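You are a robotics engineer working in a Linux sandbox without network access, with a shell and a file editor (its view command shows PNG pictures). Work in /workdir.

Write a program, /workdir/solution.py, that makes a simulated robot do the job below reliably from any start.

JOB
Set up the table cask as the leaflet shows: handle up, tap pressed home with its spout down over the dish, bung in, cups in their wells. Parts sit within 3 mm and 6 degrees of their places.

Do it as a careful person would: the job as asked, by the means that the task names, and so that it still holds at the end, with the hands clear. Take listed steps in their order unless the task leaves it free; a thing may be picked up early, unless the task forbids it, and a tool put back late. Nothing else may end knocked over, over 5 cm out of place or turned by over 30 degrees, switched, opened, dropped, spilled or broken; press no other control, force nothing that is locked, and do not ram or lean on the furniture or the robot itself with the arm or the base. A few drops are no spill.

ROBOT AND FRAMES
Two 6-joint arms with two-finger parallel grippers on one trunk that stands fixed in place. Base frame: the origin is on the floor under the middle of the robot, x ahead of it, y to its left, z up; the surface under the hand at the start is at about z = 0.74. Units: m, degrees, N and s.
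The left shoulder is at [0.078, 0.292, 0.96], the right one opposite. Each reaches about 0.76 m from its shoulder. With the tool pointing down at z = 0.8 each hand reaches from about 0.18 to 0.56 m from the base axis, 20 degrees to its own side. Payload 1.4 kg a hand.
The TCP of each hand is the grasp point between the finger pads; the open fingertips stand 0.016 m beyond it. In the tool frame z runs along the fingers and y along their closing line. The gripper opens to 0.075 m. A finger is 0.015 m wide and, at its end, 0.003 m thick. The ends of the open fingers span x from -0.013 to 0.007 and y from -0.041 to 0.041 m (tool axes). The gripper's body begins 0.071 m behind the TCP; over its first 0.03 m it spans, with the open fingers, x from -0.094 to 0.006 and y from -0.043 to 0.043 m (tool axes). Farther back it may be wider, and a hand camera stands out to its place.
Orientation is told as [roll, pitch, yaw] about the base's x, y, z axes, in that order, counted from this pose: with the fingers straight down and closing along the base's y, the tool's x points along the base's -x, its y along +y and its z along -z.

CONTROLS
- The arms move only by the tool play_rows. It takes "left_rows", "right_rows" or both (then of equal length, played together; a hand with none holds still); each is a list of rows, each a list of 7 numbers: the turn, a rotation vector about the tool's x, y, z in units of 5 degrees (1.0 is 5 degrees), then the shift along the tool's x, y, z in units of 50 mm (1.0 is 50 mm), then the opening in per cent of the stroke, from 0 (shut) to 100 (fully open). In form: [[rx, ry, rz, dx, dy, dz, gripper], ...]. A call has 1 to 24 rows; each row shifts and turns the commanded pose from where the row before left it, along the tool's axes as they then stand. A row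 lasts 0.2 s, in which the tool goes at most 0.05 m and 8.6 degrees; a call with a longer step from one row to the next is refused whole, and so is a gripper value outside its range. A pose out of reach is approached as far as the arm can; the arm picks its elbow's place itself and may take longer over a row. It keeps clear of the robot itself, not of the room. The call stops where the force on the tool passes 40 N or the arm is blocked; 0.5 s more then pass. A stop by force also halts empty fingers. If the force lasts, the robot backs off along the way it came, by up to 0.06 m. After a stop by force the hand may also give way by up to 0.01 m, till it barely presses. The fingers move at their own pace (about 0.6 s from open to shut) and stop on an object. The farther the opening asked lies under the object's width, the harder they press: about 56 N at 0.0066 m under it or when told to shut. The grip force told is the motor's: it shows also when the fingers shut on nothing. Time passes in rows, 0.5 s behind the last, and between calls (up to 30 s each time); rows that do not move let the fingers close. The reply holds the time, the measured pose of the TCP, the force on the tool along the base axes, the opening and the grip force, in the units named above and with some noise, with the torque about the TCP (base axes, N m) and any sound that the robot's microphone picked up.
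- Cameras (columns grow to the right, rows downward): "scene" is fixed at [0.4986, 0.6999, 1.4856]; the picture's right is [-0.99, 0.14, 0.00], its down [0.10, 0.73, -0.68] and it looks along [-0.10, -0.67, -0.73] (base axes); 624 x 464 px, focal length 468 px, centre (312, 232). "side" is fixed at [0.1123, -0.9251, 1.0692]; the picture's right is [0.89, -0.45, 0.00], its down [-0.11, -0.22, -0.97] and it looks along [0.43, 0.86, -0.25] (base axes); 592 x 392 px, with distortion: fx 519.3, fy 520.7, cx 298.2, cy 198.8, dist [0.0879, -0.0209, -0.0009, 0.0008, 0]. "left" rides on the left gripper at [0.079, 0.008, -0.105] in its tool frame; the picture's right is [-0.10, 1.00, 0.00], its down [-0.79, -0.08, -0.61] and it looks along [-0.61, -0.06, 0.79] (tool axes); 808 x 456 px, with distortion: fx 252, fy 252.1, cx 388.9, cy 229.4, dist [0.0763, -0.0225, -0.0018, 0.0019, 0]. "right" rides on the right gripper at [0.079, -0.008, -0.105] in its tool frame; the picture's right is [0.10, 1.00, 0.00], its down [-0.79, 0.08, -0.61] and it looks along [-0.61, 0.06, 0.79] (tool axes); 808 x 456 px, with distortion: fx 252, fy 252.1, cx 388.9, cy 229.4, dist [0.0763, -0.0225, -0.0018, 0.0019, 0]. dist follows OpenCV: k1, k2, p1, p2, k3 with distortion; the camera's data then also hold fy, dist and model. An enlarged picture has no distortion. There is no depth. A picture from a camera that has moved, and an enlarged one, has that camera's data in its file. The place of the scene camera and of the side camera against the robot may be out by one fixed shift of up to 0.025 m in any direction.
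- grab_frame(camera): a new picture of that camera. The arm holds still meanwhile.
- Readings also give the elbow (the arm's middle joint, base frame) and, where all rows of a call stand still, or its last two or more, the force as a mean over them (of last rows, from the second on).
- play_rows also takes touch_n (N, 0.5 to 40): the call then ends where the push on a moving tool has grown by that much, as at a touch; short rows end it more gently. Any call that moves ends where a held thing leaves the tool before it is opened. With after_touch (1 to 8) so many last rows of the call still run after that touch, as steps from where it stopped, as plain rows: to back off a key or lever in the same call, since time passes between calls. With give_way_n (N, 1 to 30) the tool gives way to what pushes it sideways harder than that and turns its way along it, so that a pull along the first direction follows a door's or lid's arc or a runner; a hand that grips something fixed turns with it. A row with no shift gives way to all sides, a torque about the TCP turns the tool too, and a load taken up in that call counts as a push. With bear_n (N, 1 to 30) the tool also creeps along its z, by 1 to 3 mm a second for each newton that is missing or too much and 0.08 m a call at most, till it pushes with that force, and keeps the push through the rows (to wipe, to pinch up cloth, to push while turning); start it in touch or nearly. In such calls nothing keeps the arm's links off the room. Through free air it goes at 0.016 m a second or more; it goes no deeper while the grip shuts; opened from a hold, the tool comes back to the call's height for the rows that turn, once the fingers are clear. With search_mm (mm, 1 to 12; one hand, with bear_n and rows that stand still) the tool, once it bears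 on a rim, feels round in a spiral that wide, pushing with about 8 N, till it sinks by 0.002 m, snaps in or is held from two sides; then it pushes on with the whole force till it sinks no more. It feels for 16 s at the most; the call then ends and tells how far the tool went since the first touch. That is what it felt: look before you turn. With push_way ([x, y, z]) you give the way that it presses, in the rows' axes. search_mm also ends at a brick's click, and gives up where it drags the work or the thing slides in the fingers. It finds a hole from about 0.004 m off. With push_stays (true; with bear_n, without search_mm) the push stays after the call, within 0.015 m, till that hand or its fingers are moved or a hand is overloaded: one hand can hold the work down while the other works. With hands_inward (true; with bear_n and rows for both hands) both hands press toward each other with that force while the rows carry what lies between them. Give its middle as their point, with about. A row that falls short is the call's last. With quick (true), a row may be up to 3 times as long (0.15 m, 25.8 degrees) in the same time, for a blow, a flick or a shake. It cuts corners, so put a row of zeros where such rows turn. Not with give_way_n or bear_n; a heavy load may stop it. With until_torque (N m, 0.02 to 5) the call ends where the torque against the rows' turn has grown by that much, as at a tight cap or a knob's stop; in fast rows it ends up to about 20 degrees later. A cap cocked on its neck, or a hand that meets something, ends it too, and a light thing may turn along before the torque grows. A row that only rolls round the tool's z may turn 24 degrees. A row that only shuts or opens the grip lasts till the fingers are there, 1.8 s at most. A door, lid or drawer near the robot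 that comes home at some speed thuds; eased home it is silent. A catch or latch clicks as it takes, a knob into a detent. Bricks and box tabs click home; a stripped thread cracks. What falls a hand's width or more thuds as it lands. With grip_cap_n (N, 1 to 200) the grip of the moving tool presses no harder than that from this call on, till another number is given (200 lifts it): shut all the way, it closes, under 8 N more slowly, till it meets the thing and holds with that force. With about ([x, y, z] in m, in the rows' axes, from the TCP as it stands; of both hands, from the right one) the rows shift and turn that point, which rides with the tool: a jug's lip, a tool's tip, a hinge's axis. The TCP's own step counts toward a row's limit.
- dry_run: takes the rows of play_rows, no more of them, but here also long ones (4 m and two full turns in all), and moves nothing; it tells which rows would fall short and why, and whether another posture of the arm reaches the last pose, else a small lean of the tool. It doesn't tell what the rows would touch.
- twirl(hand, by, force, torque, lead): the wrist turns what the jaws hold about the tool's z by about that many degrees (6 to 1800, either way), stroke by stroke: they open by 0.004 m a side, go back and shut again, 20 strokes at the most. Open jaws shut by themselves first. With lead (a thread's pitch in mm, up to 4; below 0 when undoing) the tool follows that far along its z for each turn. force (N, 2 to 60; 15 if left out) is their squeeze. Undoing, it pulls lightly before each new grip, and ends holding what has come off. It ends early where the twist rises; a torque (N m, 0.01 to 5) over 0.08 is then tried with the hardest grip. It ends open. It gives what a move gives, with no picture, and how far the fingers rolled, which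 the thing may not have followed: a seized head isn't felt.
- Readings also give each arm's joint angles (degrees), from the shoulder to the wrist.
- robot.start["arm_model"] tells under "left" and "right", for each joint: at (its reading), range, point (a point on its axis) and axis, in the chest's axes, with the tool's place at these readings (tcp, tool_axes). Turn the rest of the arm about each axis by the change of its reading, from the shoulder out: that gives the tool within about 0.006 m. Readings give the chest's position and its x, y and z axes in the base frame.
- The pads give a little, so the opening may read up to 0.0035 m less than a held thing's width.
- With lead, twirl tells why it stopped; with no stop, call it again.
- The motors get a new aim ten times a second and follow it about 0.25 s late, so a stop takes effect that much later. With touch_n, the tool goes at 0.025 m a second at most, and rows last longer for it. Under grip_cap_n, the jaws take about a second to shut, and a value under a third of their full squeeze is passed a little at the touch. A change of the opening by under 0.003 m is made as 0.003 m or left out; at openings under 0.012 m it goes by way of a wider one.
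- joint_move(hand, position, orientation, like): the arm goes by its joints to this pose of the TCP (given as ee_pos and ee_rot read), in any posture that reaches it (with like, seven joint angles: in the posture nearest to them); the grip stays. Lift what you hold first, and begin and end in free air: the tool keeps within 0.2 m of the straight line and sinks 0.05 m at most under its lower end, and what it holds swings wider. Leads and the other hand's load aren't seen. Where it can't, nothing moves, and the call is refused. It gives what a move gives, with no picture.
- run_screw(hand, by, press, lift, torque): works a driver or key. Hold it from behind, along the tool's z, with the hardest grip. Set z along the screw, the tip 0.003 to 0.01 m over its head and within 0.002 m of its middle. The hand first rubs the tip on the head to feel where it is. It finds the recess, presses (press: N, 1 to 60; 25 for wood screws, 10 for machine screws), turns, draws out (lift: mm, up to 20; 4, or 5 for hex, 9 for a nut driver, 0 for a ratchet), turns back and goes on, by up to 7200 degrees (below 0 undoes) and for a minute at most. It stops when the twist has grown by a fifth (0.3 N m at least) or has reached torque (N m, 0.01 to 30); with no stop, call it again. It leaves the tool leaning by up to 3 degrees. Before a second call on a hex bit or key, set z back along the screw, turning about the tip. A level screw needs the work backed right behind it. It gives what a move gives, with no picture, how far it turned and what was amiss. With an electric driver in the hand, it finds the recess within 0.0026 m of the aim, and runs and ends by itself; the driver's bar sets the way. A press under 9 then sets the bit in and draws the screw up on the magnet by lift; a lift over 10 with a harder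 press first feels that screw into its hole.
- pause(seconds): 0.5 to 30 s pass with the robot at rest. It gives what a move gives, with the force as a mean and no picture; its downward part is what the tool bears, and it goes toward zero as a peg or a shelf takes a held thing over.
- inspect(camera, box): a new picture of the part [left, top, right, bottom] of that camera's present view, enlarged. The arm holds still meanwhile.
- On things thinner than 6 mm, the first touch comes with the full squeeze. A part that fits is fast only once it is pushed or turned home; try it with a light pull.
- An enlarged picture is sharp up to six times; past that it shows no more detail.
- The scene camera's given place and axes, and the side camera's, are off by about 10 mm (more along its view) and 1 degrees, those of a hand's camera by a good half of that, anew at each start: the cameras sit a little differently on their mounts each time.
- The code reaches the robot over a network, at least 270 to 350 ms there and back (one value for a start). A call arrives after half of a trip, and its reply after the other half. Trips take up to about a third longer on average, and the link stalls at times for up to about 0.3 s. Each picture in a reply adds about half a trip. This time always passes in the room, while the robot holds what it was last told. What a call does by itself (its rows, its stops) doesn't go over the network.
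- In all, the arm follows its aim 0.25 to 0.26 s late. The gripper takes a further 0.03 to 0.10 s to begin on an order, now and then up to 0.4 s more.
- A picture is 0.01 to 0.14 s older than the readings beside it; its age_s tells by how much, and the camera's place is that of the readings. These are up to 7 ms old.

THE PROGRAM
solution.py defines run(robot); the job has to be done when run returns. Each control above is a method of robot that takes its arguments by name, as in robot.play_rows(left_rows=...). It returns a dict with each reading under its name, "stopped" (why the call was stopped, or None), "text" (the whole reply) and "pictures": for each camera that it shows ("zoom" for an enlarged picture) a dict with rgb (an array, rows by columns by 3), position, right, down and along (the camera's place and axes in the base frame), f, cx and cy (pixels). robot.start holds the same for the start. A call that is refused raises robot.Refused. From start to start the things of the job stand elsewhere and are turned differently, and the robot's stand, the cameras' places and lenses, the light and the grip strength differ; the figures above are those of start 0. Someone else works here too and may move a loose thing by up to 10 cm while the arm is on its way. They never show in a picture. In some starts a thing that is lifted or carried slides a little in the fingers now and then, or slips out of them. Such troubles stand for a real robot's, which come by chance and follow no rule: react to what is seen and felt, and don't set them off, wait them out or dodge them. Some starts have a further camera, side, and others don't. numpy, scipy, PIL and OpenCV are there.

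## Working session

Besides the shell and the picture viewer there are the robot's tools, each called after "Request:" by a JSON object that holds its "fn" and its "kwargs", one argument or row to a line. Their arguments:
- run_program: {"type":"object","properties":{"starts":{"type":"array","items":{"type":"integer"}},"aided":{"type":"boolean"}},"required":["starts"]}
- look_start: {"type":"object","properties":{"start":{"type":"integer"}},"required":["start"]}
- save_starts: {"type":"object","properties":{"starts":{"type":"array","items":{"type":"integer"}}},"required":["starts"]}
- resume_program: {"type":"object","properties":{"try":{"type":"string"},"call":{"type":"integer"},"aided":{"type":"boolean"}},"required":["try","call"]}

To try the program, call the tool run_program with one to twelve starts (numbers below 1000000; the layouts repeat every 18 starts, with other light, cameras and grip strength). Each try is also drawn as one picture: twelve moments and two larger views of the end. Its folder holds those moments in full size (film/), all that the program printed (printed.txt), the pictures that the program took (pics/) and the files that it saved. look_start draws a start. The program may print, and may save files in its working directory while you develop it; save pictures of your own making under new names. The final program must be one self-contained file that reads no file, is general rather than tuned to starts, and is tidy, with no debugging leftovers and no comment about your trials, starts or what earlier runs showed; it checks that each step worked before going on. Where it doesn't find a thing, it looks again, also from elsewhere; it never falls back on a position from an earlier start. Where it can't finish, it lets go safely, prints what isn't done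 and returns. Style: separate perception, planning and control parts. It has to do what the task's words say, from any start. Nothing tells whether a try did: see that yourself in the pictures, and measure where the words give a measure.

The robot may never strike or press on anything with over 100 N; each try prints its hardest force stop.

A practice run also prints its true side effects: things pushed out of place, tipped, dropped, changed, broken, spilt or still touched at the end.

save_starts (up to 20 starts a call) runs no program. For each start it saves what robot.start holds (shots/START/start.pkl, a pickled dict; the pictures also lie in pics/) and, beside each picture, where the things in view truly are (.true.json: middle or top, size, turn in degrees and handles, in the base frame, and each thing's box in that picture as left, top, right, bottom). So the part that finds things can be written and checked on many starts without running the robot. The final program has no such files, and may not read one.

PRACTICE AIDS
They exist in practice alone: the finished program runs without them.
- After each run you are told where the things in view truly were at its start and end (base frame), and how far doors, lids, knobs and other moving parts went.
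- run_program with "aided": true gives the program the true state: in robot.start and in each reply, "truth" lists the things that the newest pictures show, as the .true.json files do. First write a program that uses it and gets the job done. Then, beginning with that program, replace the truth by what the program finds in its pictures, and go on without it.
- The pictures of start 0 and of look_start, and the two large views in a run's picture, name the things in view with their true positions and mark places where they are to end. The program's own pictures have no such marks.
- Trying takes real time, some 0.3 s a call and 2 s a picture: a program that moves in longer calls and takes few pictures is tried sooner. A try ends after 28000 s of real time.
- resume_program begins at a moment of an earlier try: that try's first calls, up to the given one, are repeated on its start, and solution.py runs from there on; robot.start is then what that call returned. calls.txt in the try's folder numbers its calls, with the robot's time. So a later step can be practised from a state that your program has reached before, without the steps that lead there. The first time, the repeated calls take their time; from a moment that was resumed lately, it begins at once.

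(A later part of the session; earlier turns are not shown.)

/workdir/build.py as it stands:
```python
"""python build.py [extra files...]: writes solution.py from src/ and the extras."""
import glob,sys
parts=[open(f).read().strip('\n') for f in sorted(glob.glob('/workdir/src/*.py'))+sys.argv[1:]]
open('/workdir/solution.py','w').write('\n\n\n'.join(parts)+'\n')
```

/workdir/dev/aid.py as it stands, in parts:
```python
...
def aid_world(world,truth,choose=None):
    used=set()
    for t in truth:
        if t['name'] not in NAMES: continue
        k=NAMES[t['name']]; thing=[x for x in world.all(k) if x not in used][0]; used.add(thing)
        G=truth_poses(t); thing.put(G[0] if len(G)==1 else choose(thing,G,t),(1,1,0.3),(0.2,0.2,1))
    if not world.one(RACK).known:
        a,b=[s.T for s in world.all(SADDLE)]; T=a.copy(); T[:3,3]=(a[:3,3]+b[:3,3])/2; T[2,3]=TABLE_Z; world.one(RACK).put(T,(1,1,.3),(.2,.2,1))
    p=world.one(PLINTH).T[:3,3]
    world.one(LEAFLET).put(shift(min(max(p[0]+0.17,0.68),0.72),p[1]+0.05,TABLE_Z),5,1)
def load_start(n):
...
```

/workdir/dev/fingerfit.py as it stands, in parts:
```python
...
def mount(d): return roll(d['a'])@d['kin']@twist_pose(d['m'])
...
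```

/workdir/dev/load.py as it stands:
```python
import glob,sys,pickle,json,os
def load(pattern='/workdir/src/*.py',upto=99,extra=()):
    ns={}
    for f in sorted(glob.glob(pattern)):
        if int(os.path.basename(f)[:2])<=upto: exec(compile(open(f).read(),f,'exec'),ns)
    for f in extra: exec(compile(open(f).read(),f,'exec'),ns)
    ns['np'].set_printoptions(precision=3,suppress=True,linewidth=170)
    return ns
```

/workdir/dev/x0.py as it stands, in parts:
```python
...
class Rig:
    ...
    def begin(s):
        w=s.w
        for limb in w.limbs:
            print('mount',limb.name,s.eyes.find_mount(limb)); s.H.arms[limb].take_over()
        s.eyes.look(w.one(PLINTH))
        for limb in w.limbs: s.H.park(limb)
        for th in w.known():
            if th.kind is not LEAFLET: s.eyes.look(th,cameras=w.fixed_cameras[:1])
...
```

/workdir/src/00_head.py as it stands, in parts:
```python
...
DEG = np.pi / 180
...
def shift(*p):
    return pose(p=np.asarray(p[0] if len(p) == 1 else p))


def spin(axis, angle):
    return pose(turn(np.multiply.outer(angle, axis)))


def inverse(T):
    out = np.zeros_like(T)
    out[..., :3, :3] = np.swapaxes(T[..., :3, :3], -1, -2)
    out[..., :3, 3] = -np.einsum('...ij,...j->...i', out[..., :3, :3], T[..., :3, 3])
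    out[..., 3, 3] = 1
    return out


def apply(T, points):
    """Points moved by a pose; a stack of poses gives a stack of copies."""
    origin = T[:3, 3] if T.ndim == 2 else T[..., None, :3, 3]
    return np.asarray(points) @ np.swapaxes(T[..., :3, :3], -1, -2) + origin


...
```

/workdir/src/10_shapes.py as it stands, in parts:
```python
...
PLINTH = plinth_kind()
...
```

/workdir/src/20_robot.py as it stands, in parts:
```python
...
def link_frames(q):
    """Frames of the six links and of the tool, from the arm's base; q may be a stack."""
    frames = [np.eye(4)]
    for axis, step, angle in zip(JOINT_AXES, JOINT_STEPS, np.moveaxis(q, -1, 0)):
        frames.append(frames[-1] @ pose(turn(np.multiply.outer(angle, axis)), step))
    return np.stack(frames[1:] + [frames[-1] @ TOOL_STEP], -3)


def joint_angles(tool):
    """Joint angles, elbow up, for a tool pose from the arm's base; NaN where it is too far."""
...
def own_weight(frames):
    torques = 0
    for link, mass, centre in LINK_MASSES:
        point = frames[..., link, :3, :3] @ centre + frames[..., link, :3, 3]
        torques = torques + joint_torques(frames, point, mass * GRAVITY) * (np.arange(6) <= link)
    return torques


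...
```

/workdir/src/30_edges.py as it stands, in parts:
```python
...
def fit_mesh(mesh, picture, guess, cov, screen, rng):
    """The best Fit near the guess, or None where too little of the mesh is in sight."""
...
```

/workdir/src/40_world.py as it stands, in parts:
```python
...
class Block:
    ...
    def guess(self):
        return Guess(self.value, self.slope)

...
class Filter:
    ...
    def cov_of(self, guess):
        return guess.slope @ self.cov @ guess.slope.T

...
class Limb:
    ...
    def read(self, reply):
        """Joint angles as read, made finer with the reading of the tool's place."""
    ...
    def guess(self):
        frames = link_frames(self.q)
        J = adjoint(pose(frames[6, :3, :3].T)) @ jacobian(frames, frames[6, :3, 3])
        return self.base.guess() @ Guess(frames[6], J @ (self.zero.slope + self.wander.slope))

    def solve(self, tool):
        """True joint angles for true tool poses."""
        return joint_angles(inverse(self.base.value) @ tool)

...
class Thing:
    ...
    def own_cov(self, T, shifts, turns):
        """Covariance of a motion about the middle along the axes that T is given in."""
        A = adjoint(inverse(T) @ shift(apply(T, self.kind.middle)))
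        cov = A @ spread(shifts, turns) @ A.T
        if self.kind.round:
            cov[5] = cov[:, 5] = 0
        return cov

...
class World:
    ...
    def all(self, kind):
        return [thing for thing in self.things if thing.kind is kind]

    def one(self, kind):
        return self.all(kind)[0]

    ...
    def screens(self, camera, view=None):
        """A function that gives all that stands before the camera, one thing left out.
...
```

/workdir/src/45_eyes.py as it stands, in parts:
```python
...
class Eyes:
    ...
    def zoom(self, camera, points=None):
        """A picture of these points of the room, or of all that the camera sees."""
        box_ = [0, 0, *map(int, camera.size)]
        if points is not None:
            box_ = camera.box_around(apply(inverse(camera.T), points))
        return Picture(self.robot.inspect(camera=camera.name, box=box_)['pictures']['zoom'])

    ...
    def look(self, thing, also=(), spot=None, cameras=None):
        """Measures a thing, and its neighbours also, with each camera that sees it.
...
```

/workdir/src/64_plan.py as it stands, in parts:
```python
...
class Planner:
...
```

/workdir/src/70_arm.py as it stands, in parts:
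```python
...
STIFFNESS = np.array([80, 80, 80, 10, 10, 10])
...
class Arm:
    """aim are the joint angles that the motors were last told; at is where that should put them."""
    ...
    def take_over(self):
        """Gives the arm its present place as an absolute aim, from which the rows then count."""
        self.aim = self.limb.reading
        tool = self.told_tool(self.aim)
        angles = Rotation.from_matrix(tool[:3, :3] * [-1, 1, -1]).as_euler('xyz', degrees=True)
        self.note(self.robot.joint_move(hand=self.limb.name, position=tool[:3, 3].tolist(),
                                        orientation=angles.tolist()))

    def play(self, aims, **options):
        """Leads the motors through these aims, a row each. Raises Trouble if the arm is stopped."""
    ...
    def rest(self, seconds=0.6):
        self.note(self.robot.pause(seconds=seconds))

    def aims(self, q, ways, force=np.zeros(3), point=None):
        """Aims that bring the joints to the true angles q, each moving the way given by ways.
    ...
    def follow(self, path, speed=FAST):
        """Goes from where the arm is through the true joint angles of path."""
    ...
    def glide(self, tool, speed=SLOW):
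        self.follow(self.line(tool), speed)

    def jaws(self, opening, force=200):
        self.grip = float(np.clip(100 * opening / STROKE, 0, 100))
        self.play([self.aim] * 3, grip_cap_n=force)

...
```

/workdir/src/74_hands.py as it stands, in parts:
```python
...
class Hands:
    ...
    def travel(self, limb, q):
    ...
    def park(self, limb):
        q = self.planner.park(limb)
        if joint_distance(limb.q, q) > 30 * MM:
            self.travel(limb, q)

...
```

```bash
cd /workdir && cat dev/kinfit1.py | head -70; python - <<'E'
import pickle,numpy as np
exec(open('/workdir/dev/kin0.py').read())
st,out=pickle.load(open('/workdir/runs/008_start13/kin.pkl','rb'))
print(set(o[0] for o in out))
E
```

```text
import sys; sys.path.insert(0,'/workdir/dev')
from load import *
globals().update(load(upto=5))
from scipy.optimize import least_squares
rows=pickle.load(open('/tmp/kinrows.pkl','rb'))
BASE={'left':np.array([0.06,0.3,0.96]),'right':np.array([0.06,-0.3,0.96])}
AX=[Z,Y,Y,Y,X,Z]; ST=[(0,0,0),(0.02,0,0),(0,0,0.264),(-0.06,0,0.245),(0,0,0.074),(0,0,0)]
def frames(h,q):
    T=shift(BASE[h]); F=[]
    for a,s,t in zip(AX,ST,q): T=T@pose(turn(a*t),s); F.append(T)
    return F+[T@shift(0.044,0,0.1663)]
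MASS=[(1,1.24,(0,0,0.13)),(2,0.85,(-0.054,0,0.12)),(3,0.46,(0,0,0.054)),(4,0.35,(0.03,0,0)),(5,0.6,(0,0,0.07))]
def grav(F):
    t=np.zeros(6)
    for k,m,c in MASS:
        p=apply(F[k],c)
        for j in range(k+1): t[j]+=np.cross(p-F[j][:3,3],[0,0,-9.81*m])@(F[j][:3,:3]@AX[j])
    return t
def adj(T):
    R=T[:3,:3]; p=T[:3,3]; A=np.zeros((6,6)); A[:3,:3]=R; A[3:,3:]=R; A[:3,3:]=np.cross(p,R.T).T; return A
groups=sorted({(r['f'],r['h']) for r in rows})
for r in rows:
    F=frames(r['h'],r['q']); r['F']=F; r['g']=grav(F); r['k']=groups.index((r['f'],r['h']))
    r['s']=np.clip((r['qc']-r['q'])/(0.5*DEG),-1,1)
    w,v=np.linalg.eigh(r['W']); 
    C=np.linalg.inv(r['W']+np.eye(6)*1e-3)+np.diag([(0.1*MM)**2]*3+[(0.03*DEG)**2]*3); r['L']=np.linalg.cholesky(np.linalg.inv(C)).T
def lin(r):
    # residual twist in plinth frame and jacobians
    C=r['F'][6]@r['mount']; pred=inverse(C)@r['P']
    return pred
def solve(feats,name,show=False):
    # feats: list of (label, per_group, fn(r)-> dq(6) or ('frame',k,twist))
    n=len(groups); idx=[]; N=6*n
    for lab,per,fn in feats: idx.append(N); N+=n if per else 1
    x=np.zeros(N); w=np.ones(len(rows))
    for it in range(6):
        A=[];b=[];E=[]
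        for r in rows:
            tw=np.zeros((7,6)); cols=[]
            for (lab,per,fn),i in zip(feats,idx):
                k,t=fn(r); j=i+(r['k'] if per else 0); tw[k]+=np.array(t)*x[j]; cols.append((j,k,np.array(t)))
            T=shift(BASE[r['h']]); F=[]
            for k in range(6):
                T=T@shift(ST[k])@twist_pose(tw[k])@spin(AX[k],r['q'][k]); F.append(T@spin(AX[k],-r['q'][k]))
            T=T@shift(0.044,0,0.1663)@twist_pose(tw[6]); F.append(T)
            C=T@r['mount']@twist_pose(x[6*r['k']:6*r['k']+6])
            e=pose_twist(inverse(r['T'])@inverse(C)@r['P'])
            J=np.zeros((6,N)); J[:,6*r['k']:6*r['k']+6]=-adj(inverse(r['P'])@C)
            ad=[-adj(inverse(r['P'])@f) for f in F]
            for j,k,t in cols: J[:,j]+=ad[k]@t
            A.append(r['L']@J); b.append(-r['L']@e); E.append(pose_twist(inverse(T)@r['P']@inverse(r['T'])@inverse(C)@T))
        chi=np.array([np.sum(v**2) for v in b]); w=1/np.sqrt(1+chi/(4*np.median(chi)))
        A=np.concatenate([a*u for a,u in zip(A,w)]); b=np.concatenate([a*u for a,u in zip(b,w)])
        x+=np.linalg.solve(A.T@A+np.eye(N)/0.03**2*(np.median(chi)/6 if it else 1),A.T@b-x/0.03**2*(np.median(chi)/6 if it else 1))
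    E=np.array(E)/np.r_[[MM]*3,[DEG]*3]
    print('==',name,'median chi2',np.median(chi).round(1),'tool resid mad',1.48*np.median(abs(E),0))
    if show:
        print('mount',(x[:6*n].reshape(n,6)/np.r_[[MM]*3,[DEG]*3]).round(2))
        for (lab,per,fn),i in zip(feats,idx): print(lab,(x[i:i+(n if per else 1)]/(MM if lab[0]=='p' else DEG)).round(2))
    return x,E
def jq(j,f): return lambda r:(j,np.r_[0,0,0,AX[j]]*f(r))
off=[(f'off{j+1}',True,jq(j,lambda r:1)) for j in range(5)]
def G(per): return [(f'g{j+1}',per,jq(j,lambda r,j=j:r['g'][j])) for j in range(1,5)]
def S(per): return [(f's{j+1}',per,jq(j,lambda r,j=j:r['s'][j])) for j in range(6)]
def SG(per): return [(f'sg{j+1}',per,jq(j,lambda r,j=j:np.tanh(r['g'][j]/0.1))) for j in range(1,5)]
if __name__=='__main__':
    print(np.array([r['g'] for r in rows]).mean(0),np.array([r['g'] for r in rows]).std(0))
    solve([],'mount'); solve(off,'off',True); solve(off+G(False),'off+g',True); solve(off+G(False)+S(False),'off+g+s',True); solve(off+G(True)+S(True),'per',True)
{'j1', 'jm', 'step', 'pre', 'push', 'creep', 'ramp'}
```

```bash
cd /workdir && sed -i 's/min(max(p\[0\]+0.17,0.68),0.72),p\[1\]+0.05/0.715,p[1]/' dev/aid.py && cat > dev/x2.py <<'E'
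def run(robot):
    R=Rig(robot); R.draw=False; w,H,P=R.w,R.H,R.P; R.begin(); pl=w.one(PLINTH); rng=np.random.default_rng(1); out=[]
    for limb in w.limbs:
        arm=H.arms[limb]; cam=w.hand_cameras[limb]; p=pl.T[:3,3]
        def rec(tag,look=True):
            T=W=None
            if look:
                pic=R.eyes.zoom(cam,apply(pl.T,PLINTH.points)); g=cam.guess().inverse()@pl.guess()
                f=fit_mesh(PLINTH.mesh,pic,g.T,w.filter.cov_of(g)+pl.own_cov(pl.T,4,0.7),w.screens(cam)(pl),R.eyes.rng)
                if f and f.match>0.6: T,W=f.T,f.weight
            out.append(dict(h=limb.name,tag=tag,aim=arm.aim.copy(),q=limb.reading.copy(),T=T,W=W,t=arm.reply['t'],force=arm.reply[limb.name+'_contact_force']))
        az=np.arctan2(p[1]-limb.root[1,3],p[0]-limb.root[0,3])
        tool=shift(p[0]-0.01,p[1],0.83)@spin(Z,az)@spin(Y,np.pi-(0.5 if limb.sign>0 else 0.25))
        H.travel(limb,limb.solve(tool)); arm.rest(); R.eyes.look(pl); arm.jaws(0); arm.glide(tool); arm.rest(); q0=limb.reading.copy(); rec('first')
        def go(a,n):
            arm.play(np.linspace(arm.aim,a,n+1)[1:]); rec('early',False); arm.rest(0.8)
        for k in range(14):
            go(q0+rng.uniform(-1,1,6)*np.array([3,2.5,3,4,4,4])*DEG,rng.choice([1,3,8])); rec('big')
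            if k%2: go(limb.reading+rng.uniform(-1,1,6)*0.3*DEG,1); rec('relax')
        s=rng.choice([-1,1],6); go(q0-s*3*DEG,3)
        for a in np.r_[np.arange(-1.5,1.6,.3),np.arange(1.2,-1.6,-.3)]: go(q0+s*a*DEG,1); rec('ramp')
        arm.glide(shift(0,0,-0.04)@tool); arm.rest(); rec('pre'); base=limb.solve(shift(0,0,-0.053)@tool)
        for f in (0,3,6,10,15,20,10,3,0):
            try: go(arm.aims(base,np.zeros(6),-Z*f),3)
            except Trouble as e: print(e)
            rec(f'push{f}')
        arm.glide(tool); H.park(limb)
    pickle.dump(dict(rows=out,P=pl.T,limbs={l.name:dict(base=l.base.value,zero=l.zero.value,mount=w.hand_cameras[l].mount.value) for l in w.limbs}),open('joints.pkl','wb'))
E
python build.py dev/aid.py dev/x0.py dev/x2.py
```

```text
(no output)
```

Request:
{"fn": "run_program", "kwargs": {
  "starts": [8,4,15,9],
  "aided": true
}}

```text
start 8: the program crashed; ended at 32 s after 27 calls; force stops 0; side effects: none; picture: runs/012_start8/film.png
truly, at the start (base frame, m): cask plinth middle [0.479, -0.049, 0.752], turned -88.0 degrees; cask saddle middle [0.532, 0.185, 0.789], turned -89.0 degrees; cask saddle middle [0.592, 0.186, 0.789], turned -89.0 degrees; table cask middle [0.596, -0.266, 0.816], turned -100.0 degrees; wooden bung middle [0.385, 0.118, 0.754], turned -160.0 degrees; drip dish middle [0.376, 0.321, 0.751], turned -23.0 degrees; tasting cup middle [0.398, -0.375, 0.763], turned 139.0 degrees; tasting cup middle [0.658, -0.394, 0.763], turned 53.0 degrees; tasting cup middle [0.483, -0.379, 0.763], turned -13.0 degrees; tasting cup middle [0.478, -0.229, 0.763], turned 176.0 degrees; brass tap middle [0.662, 0.023, 0.749], turned -90.0 degrees; tap block middle [0.45, 0.18, 0.75], turned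 -90.0 degrees; saddle rack middle [0.562, 0.186, 0.748], turned -89.0 degrees
truly, at the end (base frame, m): cask plinth middle [0.479, -0.049, 0.752], turned -88.0 degrees; cask saddle middle [0.532, 0.185, 0.789], turned -89.0 degrees; cask saddle middle [0.592, 0.186, 0.789], turned -89.0 degrees; table cask middle [0.596, -0.266, 0.816], turned -100.0 degrees; wooden bung middle [0.385, 0.118, 0.754], turned -160.0 degrees; drip dish middle [0.376, 0.321, 0.751], turned -23.0 degrees; tasting cup middle [0.398, -0.375, 0.763], turned 139.0 degrees; tasting cup middle [0.658, -0.394, 0.763], turned 53.0 degrees; tasting cup middle [0.483, -0.379, 0.763], turned -13.0 degrees; tasting cup middle [0.478, -0.229, 0.763], turned 176.0 degrees; brass tap middle [0.662, 0.023, 0.749], turned -90.0 degrees
chose (0.5968765333295972, 0.9101123595505618)
mount left True
mount right True
Traceback (most recent call last):
  File "solution.py", line 1870, in run
    H.travel(limb,limb.solve(tool)); arm.rest(); R.eyes.look(pl); arm.jaws(0); arm.glide(tool); arm.rest(); q0=limb.reading.copy(); rec('first')
    ~~~~~~~~^^^^^^^^^^^^^^^^^^^^^^^
  File "solution.py", line 1712, in travel
    raise Trouble('no way there')
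<run_path>.Trouble: no way there

start 4: the program ran to its end; ended at 481 s after 369 calls; force stops 0; side effects: none; picture: runs/012_start4/film.png
truly, at the start (base frame, m): cask plinth middle [0.475, 0.111, 0.752], turned -88.0 degrees; cask saddle middle [0.546, 0.322, 0.789], turned -88.0 degrees; cask saddle middle [0.606, 0.324, 0.789], turned -88.0 degrees; table cask middle [0.487, -0.355, 0.816], turned -170.0 degrees; wooden bung middle [0.662, 0.451, 0.754], turned 48.0 degrees; drip dish middle [0.371, 0.382, 0.751], turned -53.0 degrees; tasting cup middle [0.53, -0.2, 0.763], turned -94.0 degrees; tasting cup middle [0.276, -0.125, 0.763], turned -11.0 degrees; tasting cup middle [0.438, -0.175, 0.763], turned 110.0 degrees; tasting cup middle [0.623, -0.1, 0.763], turned 138.0 degrees; brass tap middle [0.653, 0.116, 0.749], turned -8.0 degrees; tap block middle [0.45, 0.33, 0.75], turned -90.0 degrees; saddle rack middle [0.576, 0.323, 0.748], turned -88.0 degrees
truly, at the end (base frame, m): cask plinth middle [0.471, 0.059, 0.752], turned -89.0 degrees; cask saddle middle [0.546, 0.322, 0.789], turned -88.0 degrees; cask saddle middle [0.606, 0.324, 0.789], turned -88.0 degrees; table cask middle [0.487, -0.355, 0.816], turned -170.0 degrees; wooden bung middle [0.662, 0.451, 0.754], turned 48.0 degrees; drip dish middle [0.371, 0.382, 0.751], turned -53.0 degrees; tasting cup middle [0.53, -0.2, 0.763], turned -94.0 degrees; tasting cup middle [0.276, -0.125, 0.763], turned -11.0 degrees; tasting cup middle [0.438, -0.175, 0.763], turned 110.0 degrees; tasting cup middle [0.623, -0.1, 0.763], turned 138.0 degrees; brass tap middle [0.653, 0.116, 0.749], turned -8.0 degrees
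chose (0.6420032020333323, 0.89937106918239)
mount left True
mount right True
   [21] scene plinth:0.18 saddle:0.96 saddle:0.96
   [22] side plinth:0.19 saddle:0.94
   [23] right plinth:0.31 saddle:0.84 saddle:0.87

start 15: the program ran to its end; ended at 479 s after 370 calls; force stops 0; side effects: none; picture: runs/012_start15/film.png
truly, at the start (base frame, m): cask plinth middle [0.424, -0.024, 0.752], turned 179.0 degrees; cask saddle middle [0.527, 0.167, 0.789], turned -88.0 degrees; cask saddle middle [0.587, 0.169, 0.789], turned -88.0 degrees; table cask middle [0.594, -0.286, 0.816], turned -137.0 degrees; wooden bung middle [0.523, 0.392, 0.754], turned 88.0 degrees; drip dish middle [0.496, 0.325, 0.751], turned 76.0 degrees; tasting cup middle [0.439, -0.217, 0.763], turned -120.0 degrees; tasting cup middle [0.622, 0.01, 0.763], turned -162.0 degrees; tasting cup middle [0.439, -0.411, 0.763], turned 11.0 degrees; tasting cup middle [0.579, -0.428, 0.763], turned 151.0 degrees; brass tap middle [0.368, 0.19, 0.749], turned 44.0 degrees; tap block middle [0.45, 0.18, 0.75], turned -90.0 degrees; saddle rack middle [0.557, 0.168, 0.748], turned -88.0 degrees
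truly, at the end (base frame, m): cask plinth middle [0.424, -0.024, 0.752], turned 179.0 degrees; cask saddle middle [0.527, 0.167, 0.789], turned -88.0 degrees; cask saddle middle [0.587, 0.169, 0.789], turned -88.0 degrees; table cask middle [0.594, -0.286, 0.816], turned -137.0 degrees; wooden bung middle [0.523, 0.392, 0.754], turned 88.0 degrees; drip dish middle [0.496, 0.325, 0.751], turned 76.0 degrees; tasting cup middle [0.439, -0.217, 0.763], turned -120.0 degrees; tasting cup middle [0.622, 0.01, 0.763], turned -162.0 degrees; tasting cup middle [0.439, -0.411, 0.763], turned 11.0 degrees; tasting cup middle [0.579, -0.428, 0.763], turned 151.0 degrees; brass tap middle [0.368, 0.19, 0.749], turned 44.0 degrees
chose (0.6838127904266235, 0.9347826086956522)
mount left True
mount right True

start 9: the program ran to its end; ended at 498 s after 369 calls; force stops 0; side effects: none; picture: runs/012_start9/film.png
truly, at the start (base frame, m): cask plinth middle [0.5, 0.06, 0.752], turned -90.0 degrees; cask saddle middle [0.547, 0.296, 0.789], turned -91.0 degrees; cask saddle middle [0.607, 0.296, 0.789], turned -91.0 degrees; table cask middle [0.599, -0.197, 0.816], turned -107.0 degrees; wooden bung middle [0.307, 0.221, 0.754], turned -87.0 degrees; drip dish middle [0.517, 0.45, 0.751], turned 42.0 degrees; tasting cup middle [0.576, -0.32, 0.763], turned -95.0 degrees; tasting cup middle [0.363, -0.176, 0.763], turned 69.0 degrees; tasting cup middle [0.47, -0.232, 0.763], turned -17.0 degrees; tasting cup middle [0.652, -0.046, 0.763], turned 74.0 degrees; brass tap middle [0.315, 0.094, 0.749], turned -45.0 degrees; tap block middle [0.45, 0.28, 0.75], turned -90.0 degrees; saddle rack middle [0.577, 0.296, 0.748], turned -91.0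 degrees
truly, at the end (base frame, m): cask plinth middle [0.5, 0.06, 0.752], turned -90.0 degrees; cask saddle middle [0.547, 0.296, 0.789], turned -91.0 degrees; cask saddle middle [0.607, 0.296, 0.789], turned -91.0 degrees; table cask middle [0.599, -0.197, 0.816], turned -107.0 degrees; wooden bung middle [0.307, 0.221, 0.754], turned -87.0 degrees; drip dish middle [0.517, 0.45, 0.751], turned 42.0 degrees; tasting cup middle [0.576, -0.32, 0.763], turned -95.0 degrees; tasting cup middle [0.363, -0.176, 0.763], turned 69.0 degrees; tasting cup middle [0.47, -0.232, 0.763], turned -17.0 degrees; tasting cup middle [0.652, -0.046, 0.763], turned 74.0 degrees; brass tap middle [0.315, 0.094, 0.749], turned -45.0 degrees
chose (0.6924926608263446, 0.9090909090909091)
mount left True
mount right True
```

```bash
cd /workdir && cat > dev/jfit.py <<'E'
import sys; sys.path.insert(0,'/workdir/dev')
from load import *
globals().update(load(upto=70))
import matplotlib; matplotlib.use('Agg'); import matplotlib.pyplot as plt
E
python -c "import matplotlib" ; cat > dev/jfit.py <<'E'
import sys; sys.path.insert(0,'/workdir/dev')
from load import *
globals().update(load(upto=70))
def data(f):
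    d=pickle.load(open(f,'rb')); out={}
    for h,L in d['limbs'].items():
        rows=[r for r in d['rows'] if r['h']==h]; keep=[]
        for i,r in enumerate(rows):
            if r['tag']=='early': continue
            r['early']=rows[i-1]['q'] if i and rows[i-1]['tag']=='early' else r['q']
            r['e']=np.full(6,np.nan)
            if r['T'] is not None:
                tool=d['P']@inverse(r['T'])@inverse(L['mount']); r['e']=joint_angles(inverse(L['base'])@tool)-r['q']
            keep.append(r)
        m=np.nanmedian([r['e'] for r in keep],0)
        for r in keep: r['e']=r['e']-m
        out[h]=keep
    return out
if __name__=='__main__':
    d=data(sys.argv[1])[sys.argv[2]]; p=d[0]['q']
    f=lambda v:' '.join(f'{x/DEG:5.2f}' for x in v)
    print('tag     step                                | aim-read                            | true-read')
    for r in d: print(f"{r['tag']:7}",f(r['q']-p),'|',f(r['aim']-r['q']),'|',f(r['e'])); p=r['q']
E
python dev/jfit.py runs/012_start9/joints.pkl left
```

```text
tag     step                                | aim-read                            | true-read
first    0.00  0.00  0.00  0.00  0.00  0.00 | -0.31 -1.92  1.22 -1.13  0.58 -0.27 |  0.14  0.12  0.06  0.01 -0.08  0.08
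big      0.16  1.10 -1.44  3.16 -0.82  0.00 | -0.09  1.16 -0.70  0.43 -0.68 -0.62 | -0.03 -0.05  0.01 -0.03  0.16  0.05
big     -0.17 -0.16 -0.70 -0.57  0.92 -0.61 | -0.53 -0.69 -0.69 -0.57  0.20 -0.76 |  0.10  0.14 -0.05  0.09 -0.12  0.01
relax    0.24  0.01  0.04 -0.06 -0.11  0.00 | -0.07 -0.13 -0.07 -0.16  0.06 -0.18 | -0.15  0.11 -0.09  0.04  0.00  0.00
big     -1.46  0.03  0.98 -2.24  3.02  3.59 | -0.20  0.28 -0.20 -0.41  0.84  0.70 |  0.17  0.02  0.08 -0.07 -0.09 -0.09
big      1.07 -0.51  0.01  2.32 -2.52 -5.59 |  0.41 -1.59 -0.93  1.15 -0.36 -0.48 | -0.24  0.18 -0.07  0.01  0.13  0.06
relax   -0.04  0.07  0.03 -0.07  0.11  0.10 |  0.11  0.09  0.04  0.32 -0.39 -0.08 | -0.18  0.09 -0.09  0.09  0.01 -0.04
big     -0.07 -1.18  1.39  0.09  0.09  0.00 |  0.02 -1.55  0.53  0.19  0.05  0.58 | -0.09  0.27 -0.26  0.20 -0.04 -0.00
big      0.06  0.14  0.98 -5.04  1.11  3.40 |  0.26  0.55  0.22 -0.41  0.76  0.57 | -0.15 -0.06  0.07 -0.02 -0.08 -0.05
relax    0.01 -0.05  0.07 -0.01 -0.10  0.00 |  0.17 -0.13  0.11 -0.18 -0.15  0.21 | -0.13  0.02  0.02 -0.02  0.03 -0.04
big      2.30  0.81 -0.01 -0.01 -5.10 -0.00 |  0.07  1.62 -1.53  0.62 -0.54  0.27 | -0.10 -0.07  0.05 -0.02  0.14  0.00
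big     -0.09 -0.18 -2.09  2.79  5.20  2.20 |  0.01 -1.18 -0.97  0.75  0.64  0.61 |  0.00  0.05  0.12 -0.07 -0.13 -0.05
relax   -0.13  0.05  0.02 -0.00 -0.09 -0.00 | -0.08 -0.06  0.22 -0.04  0.14 -0.28 |  0.13 -0.01  0.10 -0.06 -0.02 -0.03
big     -0.48  0.23  3.12  1.30 -0.01 -4.70 | -0.36  1.73 -0.44  1.42 -0.42 -0.43 |  0.15 -0.01 -0.16  0.09  0.00  0.11
big     -2.87  0.15 -3.42  0.41 -3.91  0.10 | -0.25  1.14 -1.61  0.53 -0.48  0.50 |  0.17  0.01 -0.03  0.05  0.14 -0.05
relax    0.00 -0.03 -0.01  0.00 -0.00 -0.10 | -0.11  0.14 -0.18 -0.06 -0.29 -0.04 |  0.14  0.05 -0.00  0.02  0.14  0.05
big      0.68 -0.64  1.51 -2.06  3.31  2.30 |  0.31 -1.82  0.32 -0.97  0.71  0.53 | -0.22  0.12 -0.02  0.08 -0.06 -0.04
big      2.73  0.20  0.69 -0.77 -0.31 -2.60 |  0.26  0.61  0.69 -0.50 -0.44 -0.53 | -0.18 -0.06  0.03  0.06  0.13  0.03
relax    0.06 -0.05  0.01 -0.06  0.11  0.10 |  0.24 -0.10 -0.16 -0.20 -0.26  0.06 | -0.22 -0.00  0.05  0.03  0.02 -0.07
big     -0.33 -0.19 -1.22  0.03  0.11  1.40 | -0.49 -1.67 -0.70  0.17  0.31  0.05 |  0.11  0.12  0.08 -0.05 -0.10 -0.08
big      0.30  0.15 -0.05  0.03 -1.60 -2.20 |  0.06  1.17 -0.72  0.36 -0.47 -0.52 | -0.18 -0.00  0.02 -0.03  0.11  0.09
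relax   -0.11 -0.00 -0.03 -0.03  0.10  0.10 | -0.07 -0.13 -0.08 -0.08 -0.06  0.18 | -0.07  0.03 -0.04  0.04  0.00 -0.02
ramp    -3.61 -1.21  2.52 -1.27 -1.60  0.70 |  0.25 -0.25 -0.90  0.57  0.58  0.30 | -0.17  0.07 -0.02 -0.05 -0.05 -0.02
ramp     0.22  0.02 -0.09 -0.00  0.49  0.30 |  0.33  0.03 -1.11  0.87  0.39  0.30 | -0.22  0.06  0.02 -0.03 -0.10 -0.04
ramp     0.25  0.02 -0.11  0.38  0.08  0.10 |  0.38  0.31 -1.30  0.79  0.61  0.50 | -0.18  0.03 -0.01 -0.02 -0.05 -0.10
ramp     0.24  0.05 -0.34  0.19  0.22  0.39 |  0.43  0.56 -1.26  0.91  0.69  0.40 | -0.17 -0.00 -0.03  0.04 -0.04 -0.09
ramp     0.24 -0.01 -0.07  0.03  0.09  0.20 |  0.49  0.87 -1.49  1.17  0.90  0.50 | -0.22 -0.00  0.03 -0.01 -0.09 -0.07
ramp     0.38  0.06 -0.44  0.52  0.51  0.50 |  0.41  1.11 -1.35  0.95  0.70  0.30 | -0.20 -0.01 -0.02  0.06 -0.10 -0.05
ramp     0.33  0.04 -0.09  0.14  0.29  0.00 |  0.37  1.36 -1.56  1.10  0.71  0.60 | -0.18 -0.04  0.01 -0.01 -0.04 -0.04
ramp     0.37  0.01 -0.07  0.02  0.51  0.50 |  0.31  1.65 -1.79  1.38  0.50  0.40 | -0.18 -0.04  0.06 -0.03 -0.08 -0.09
ramp     0.18  0.21 -0.20  0.29  0.21  0.30 |  0.42  1.74 -1.89  1.39  0.59  0.40 | -0.21 -0.06 -0.03  0.03 -0.07 -0.03
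ramp     0.27  0.43 -0.44  0.34  0.08  0.01 |  0.46  1.61 -1.75  1.34  0.82  0.70 | -0.19 -0.10  0.05  0.00 -0.05 -0.03
ramp     0.52  0.70 -0.91  0.79  0.69  0.60 |  0.24  1.22 -1.15  0.85  0.42  0.40 | -0.20 -0.05  0.02 -0.03 -0.11 -0.09
ramp    -0.04  0.01 -0.05  0.05 -0.08 -0.10 | -0.02  0.90 -0.80  0.50  0.21  0.20 | -0.14 -0.03  0.01 -0.01 -0.01  0.03
ramp    -0.21 -0.00 -0.02 -0.02 -0.10 -0.00 | -0.11  0.61 -0.48  0.22  0.00 -0.10 |  0.07 -0.03  0.04 -0.02  0.07  0.02
ramp    -0.06 -0.01  0.00  0.01  0.09  0.00 | -0.34  0.32 -0.18 -0.09 -0.39 -0.40 |  0.12  0.01  0.03 -0.02 -0.02  0.01
ramp    -0.18  0.00  0.01  0.01 -0.11  0.00 | -0.47  0.01  0.11 -0.40 -0.58 -0.71 |  0.14 -0.01  0.07 -0.06  0.07  0.01
ramp    -0.34 -0.05  1.12 -1.01 -0.49 -0.50 | -0.43 -0.24 -0.72  0.31 -0.39 -0.50 |  0.14  0.08 -0.02  0.02  0.09  0.08
ramp    -0.19 -0.02 -0.00  0.01 -0.10 -0.20 | -0.54 -0.52 -0.41 -0.00 -0.59 -0.60 |  0.13  0.06 -0.00  0.04  0.13  0.06
ramp    -0.34 -0.05  0.06 -0.11 -0.19 -0.40 | -0.49 -0.76 -0.17 -0.19 -0.70 -0.50 |  0.16  0.10 -0.02  0.00  0.09  0.01
ramp    -0.50 -0.03  0.02 -0.32 -0.60 -0.10 | -0.29 -1.03  0.11 -0.18 -0.40 -0.70 |  0.16  0.09  0.02  0.00  0.11  0.09
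ramp    -0.09 -0.04  0.06 -0.02 -0.20 -0.30 | -0.50 -1.28  0.35 -0.46 -0.50 -0.70 |  0.14  0.10 -0.00  0.03  0.07  0.09
ramp    -0.32 -0.06  0.51 -0.42 -0.19 -0.50 | -0.48 -1.52  0.14 -0.34 -0.61 -0.50 |  0.14  0.13 -0.01  0.07  0.15  0.06
pre      1.63  2.34  3.94 -6.92  0.89  1.50 |  0.27  1.47  0.04 -0.04  0.52  0.41 | -0.21  0.02 -0.09  0.10 -0.08 -0.04
push0   -0.26  0.16  0.01 -0.53 -0.11 -0.10 | -0.11  1.00  0.17 -0.72 -0.03 -0.11 |  0.06  0.00 -0.03  0.06  0.04  0.05
push3   -0.02  0.47  0.68 -0.41  0.01 -0.00 | -0.09  1.54  0.02 -0.09 -0.08 -0.10 |  0.06 -0.01 -0.03  0.02  0.03  0.06
push6   -0.04  0.43  0.10 -0.42 -0.09 -0.00 | -0.05  2.11  0.45  0.55 -0.03 -0.09 |  0.10 -0.10 -0.00  0.02  0.04  0.05
push10  -0.01  0.07  0.02  0.03 -0.03  0.01 | -0.04  3.37  1.14  0.82 -0.04 -0.08 |  0.09 -0.18  0.00 -0.04  0.05  0.05
push15   0.03  0.13  0.00  0.04  0.02  0.09 | -0.07  4.91  2.03  1.16 -0.13 -0.16 |  0.06 -0.32 -0.00 -0.07  0.01 -0.06
push20  -0.12  0.11 -0.02 -0.03  0.01 -0.00 |  0.05  6.48  2.94  1.56 -0.19 -0.14 |  0.17 -0.46  0.10 -0.12 -0.04 -0.06
push10   0.04 -0.23 -0.01  0.00 -0.11 -0.10 |  0.01  3.36  1.18  0.81  0.04 -0.08 |  0.13 -0.20  0.05 -0.05  0.08  0.05
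push3    0.02 -0.10 -0.09  0.05  0.09  0.00 | -0.01  1.12  0.03  0.23  0.03 -0.10 |  0.11 -0.08  0.07 -0.03 -0.02  0.05
push0    0.08 -0.10  0.03  0.04  0.01 -0.00 | -0.09  0.22 -0.53 -0.03  0.06 -0.11 |  0.03  0.06 -0.03 -0.01 -0.02  0.05Traceback (most recent call last):
  File "<string>", line 1, in <module>
    import matplotlib
ModuleNotFoundError: No module named 'matplotlib'
```

```bash
cd /workdir && cat > /tmp/t3.py <<'E'
import sys; sys.path.insert(0,'/workdir/dev')
from jfit import *
from scipy.optimize import least_squares
for f in sorted(glob.glob('/workdir/runs/012*/joints.pkl')):
  for h,d in data(f).items():
    d=[r for r in d if np.isfinite(r['e']).all()]
    if len(d)<30: continue
    u=np.array([r['aim']-r['q'] for r in d]); g=np.array([own_weight(link_frames(r['q'])) for r in d]); e=np.array([r['e'] for r in d])/DEG; tau=g-u*STIFFNESS
    print(f[-18:-11],h,len(d),'g',g.mean(0))
    free=np.array([not r['tag'].startswith('push') for r in d])
    for j in range(6):
        t=tau[:,j]
        s=least_squares(lambda p:np.r_[p[0]+p[1]*t+p[2]*np.tanh(t/abs(p[3]))-e[:,j],0.02*(p[3]-0.05),0.01*p[2],0.01*p[1]],[0,0.05,0.1,0.05],loss='soft_l1',f_scale=0.05)
        print('  J',j+1,s.x[1:],'res',round(s.fun[:len(t)].std(),3),'tau',t.min().round(2),t.max().round(2),' u band',(np.percentile(u[free,j],[2,98])/DEG).round(2))
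E
python /tmp/t3.py
cat > dev/x3.py <<'E'
def run(robot):
    w=World(robot.start); P=Planner(w); out=[]; rng=np.random.default_rng(0)
    for limb in w.limbs[:]:
        arm=Arm(robot,w,limb); arm.take_over()
        tool=shift(0.5,-limb.sign*0.25,0.96)@spin(Y,np.pi-(0.7 if limb.sign>0 else 0.3))@spin(Z,0.3)@spin(X,0.2)
        arm.follow([limb.solve(tool)]); arm.rest(); q0=limb.reading.copy()
        def rec(*tag): out.append(dict(h=limb.name,tag=tag,aim=arm.aim.copy(),q=limb.reading.copy()))
        A=np.array([0.8,2.4,1.9,1.7,1.3,1.2])*DEG
        def dither(c,amp,per,n,end=0.0,sg=np.array([1,1,-1,1,1,1])):
            k=np.arange(n); s=np.repeat((-1.)**k*(amp+(end-amp)*k/n),per)
            arm.play(np.r_[c+s[:,None]*A*sg,[c,c]])
        dither(q0,1,2,10); rec('first'); bias=arm.aim-limb.reading
        if limb.sign<0:
          for j in range(6):
            for h in np.arange(0.4,1.45,0.13):
                for s in (1,-1):
                    c=limb.reading+bias; rec('before'); d=np.eye(6)[j]*A*h*s
                    arm.play([c,c+d,c,c]); rec('pulse',j,h*s)
        for amp,per,n,end in ((1,2,10,0.3),(1.3,1,20,0.3),(1,1,20,0.4),(1.0,1,8,0.4),(0.8,2,8,0.3)):
            for k in range(8):
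                dither(q0+bias+rng.uniform(-1,1,6)*0.8*DEG,amp,per,n,end); rec('dither',amp,per,n,end)
    pickle.dump(out,open('fine.pkl','wb'))
E
python build.py dev/aid.py dev/x0.py dev/x3.py
```

```text
start15 left 53 g [ 0.    10.555  4.616  0.118  0.003  0.   ]
  J 1 [-0.306  0.423  0.523] res 0.062 tau -0.73 0.74  u band [-0.53  0.47]
  J 2 [0.015 0.    0.05 ] res 0.098 tau 0.88 13.28  u band [-1.7   1.59]
  J 3 [ 0.08  -0.351  0.208] res 0.155 tau 0.12 6.35  u band [-1.13  0.81]
  J 4 [ 0.98  -0.137  0.251] res 0.109 tau -0.13 0.36  u band [-1.05  0.99]
  J 5 [0.441 0.056 0.015] res 0.069 tau -0.14 0.14  u band [-0.7   0.65]
  J 6 [-2.485  0.485  0.129] res 0.045 tau -0.16 0.16  u band [-0.85  0.84]
start15 right 53 g [0.    8.371 4.549 0.595 0.001 0.   ]
  J 1 [-0.174  0.27   0.322] res 0.081 tau -0.67 0.52  u band [-0.37  0.47]
  J 2 [ 0.059 -0.     0.05 ] res 0.038 tau 1.5 10.97  u band [-1.78  1.03]
  J 3 [-0.006 -0.003  0.05 ] res 0.061 tau -0.79 6.82  u band [-1.32  1.14]
  J 4 [-0.069  0.501  0.694] res 0.07 tau -0.75 0.81  u band [-1.19  1.16]
  J 5 [-5.699  1.364  0.181] res 0.063 tau -0.2 0.17  u band [-0.87  0.8 ]
  J 6 [ 0.553 -0.018  0.001] res 0.049 tau -0.12 0.12  u band [-0.71  0.61]
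_start9 left 53 g [ 0.    10.626  4.732  0.244  0.01   0.   ]
  J 1 [-0.151  0.269  0.299] res 0.067 tau -0.69 0.75  u band [-0.53  0.46]
  J 2 [ 0.049 -0.     0.05 ] res 0.042 tau 1.67 13.31  u band [-1.84  1.73]
  J 3 [-0.004 -0.     0.05 ] res 0.064 tau 0.47 7.42  u band [-1.81  0.77]
  J 4 [ 0.186 -0.046  0.067] res 0.054 tau -0.1 0.45  u band [-0.99  1.39]
  J 5 [-0.294  0.174  0.119] res 0.042 tau -0.16 0.14  u band [-0.69  0.85]
  J 6 [-1.094  0.216  0.101] res 0.038 tau -0.12 0.13  u band [-0.71  0.7 ]
_start9 right 53 g [ 0.    11.108  5.049  0.58   0.004 -0.   ]
  J 1 [-0.866  0.867  0.594] res 0.061 tau -0.56 0.54  u band [-0.36  0.38]
  J 2 [0.04 0.   0.05] res 0.062 tau 1.26 14.23  u band [-2.    1.41]
  J 3 [ 0.029 -0.006  0.05 ] res 0.125 tau -0.34 6.76  u band [-1.19  0.97]
  J 4 [-0.023  0.135  0.6  ] res 0.083 tau -0.77 0.83  u band [-1.09  1.15]
  J 5 [0.027 0.285 0.27 ] res 0.046 tau -0.17 0.19  u band [-0.85  0.82]
  J 6 [ 0.214  0.027 -0.006] res 0.043 tau -0.16 0.16  u band [-0.82  0.81]/workdir/dev/jfit.py:15: RuntimeWarning: All-NaN slice encountered
  m=np.nanmedian([r['e'] for r in keep],0)
```

Request:
{"fn": "run_program", "kwargs": {
  "starts": [8,9],
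  "aided": true
}}

```text
start 8: the program ran to its end; ended at 574 s after 196 calls; force stops 0; side effects: none; picture: runs/013_start8/film.png
truly, at the start (base frame, m): cask plinth middle [0.479, -0.049, 0.752], turned -88.0 degrees; cask saddle middle [0.532, 0.185, 0.789], turned -89.0 degrees; cask saddle middle [0.592, 0.186, 0.789], turned -89.0 degrees; table cask middle [0.596, -0.266, 0.816], turned -100.0 degrees; wooden bung middle [0.385, 0.118, 0.754], turned -160.0 degrees; drip dish middle [0.376, 0.321, 0.751], turned -23.0 degrees; tasting cup middle [0.398, -0.375, 0.763], turned 139.0 degrees; tasting cup middle [0.658, -0.394, 0.763], turned 53.0 degrees; tasting cup middle [0.483, -0.379, 0.763], turned -13.0 degrees; tasting cup middle [0.478, -0.229, 0.763], turned 176.0 degrees; brass tap middle [0.662, 0.023, 0.749], turned -90.0 degrees; tap block middle [0.45, 0.18, 0.75], turned -90.0 degrees; saddle rack middle [0.562, 0.186, 0.748], turned -89.0 degrees
truly, at the end (base frame, m): cask plinth middle [0.479, -0.049, 0.752], turned -88.0 degrees; cask saddle middle [0.532, 0.185, 0.789], turned -89.0 degrees; cask saddle middle [0.592, 0.186, 0.789], turned -89.0 degrees; table cask middle [0.596, -0.266, 0.816], turned -100.0 degrees; wooden bung middle [0.385, 0.118, 0.754], turned -160.0 degrees; drip dish middle [0.376, 0.321, 0.751], turned -23.0 degrees; tasting cup middle [0.398, -0.375, 0.763], turned 139.0 degrees; tasting cup middle [0.658, -0.394, 0.763], turned 53.0 degrees; tasting cup middle [0.483, -0.379, 0.763], turned -13.0 degrees; tasting cup middle [0.478, -0.229, 0.763], turned 176.0 degrees; brass tap middle [0.662, 0.023, 0.749], turned -90.0 degrees; tap block middle [0.45, 0.18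, 0.75], turned -90.0 degrees; saddle rack middle [0.562, 0.186, 0.748], turned -89.0 degrees; leaflet middle [0.809, -0.04, 0.873], turned -90.0 degrees

start 9: the program ran to its end; ended at 584 s after 197 calls; force stops 0; side effects: none; picture: runs/013_start9/film.png
truly, at the start (base frame, m): cask plinth middle [0.5, 0.06, 0.752], turned -90.0 degrees; cask saddle middle [0.547, 0.296, 0.789], turned -91.0 degrees; cask saddle middle [0.607, 0.296, 0.789], turned -91.0 degrees; table cask middle [0.599, -0.197, 0.816], turned -107.0 degrees; wooden bung middle [0.307, 0.221, 0.754], turned -87.0 degrees; drip dish middle [0.517, 0.45, 0.751], turned 42.0 degrees; tasting cup middle [0.576, -0.32, 0.763], turned -95.0 degrees; tasting cup middle [0.363, -0.176, 0.763], turned 69.0 degrees; tasting cup middle [0.47, -0.232, 0.763], turned -17.0 degrees; tasting cup middle [0.652, -0.046, 0.763], turned 74.0 degrees; brass tap middle [0.315, 0.094, 0.749], turned -45.0 degrees; tap block middle [0.45, 0.28, 0.75], turned -90.0 degrees; saddle rack middle [0.577, 0.296, 0.748], turned -91.0 degrees
truly, at the end (base frame, m): cask plinth middle [0.5, 0.06, 0.752], turned -90.0 degrees; cask saddle middle [0.547, 0.296, 0.789], turned -91.0 degrees; cask saddle middle [0.607, 0.296, 0.789], turned -91.0 degrees; table cask middle [0.599, -0.197, 0.816], turned -107.0 degrees; wooden bung middle [0.307, 0.221, 0.754], turned -87.0 degrees; drip dish middle [0.517, 0.45, 0.751], turned 42.0 degrees; tasting cup middle [0.576, -0.32, 0.763], turned -95.0 degrees; tasting cup middle [0.363, -0.176, 0.763], turned 69.0 degrees; tasting cup middle [0.47, -0.232, 0.763], turned -17.0 degrees; tasting cup middle [0.652, -0.046, 0.763], turned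 74.0 degrees; brass tap middle [0.315, 0.094, 0.749], turned -45.0 degrees; tap block middle [0.45, 0.28, 0.75], turned -90.0 degrees; saddle rack middle [0.577, 0.296, 0.748], turned -91.0 degrees; leaflet middle [0.805, 0.109, 0.873], turned -93.0 degrees
```

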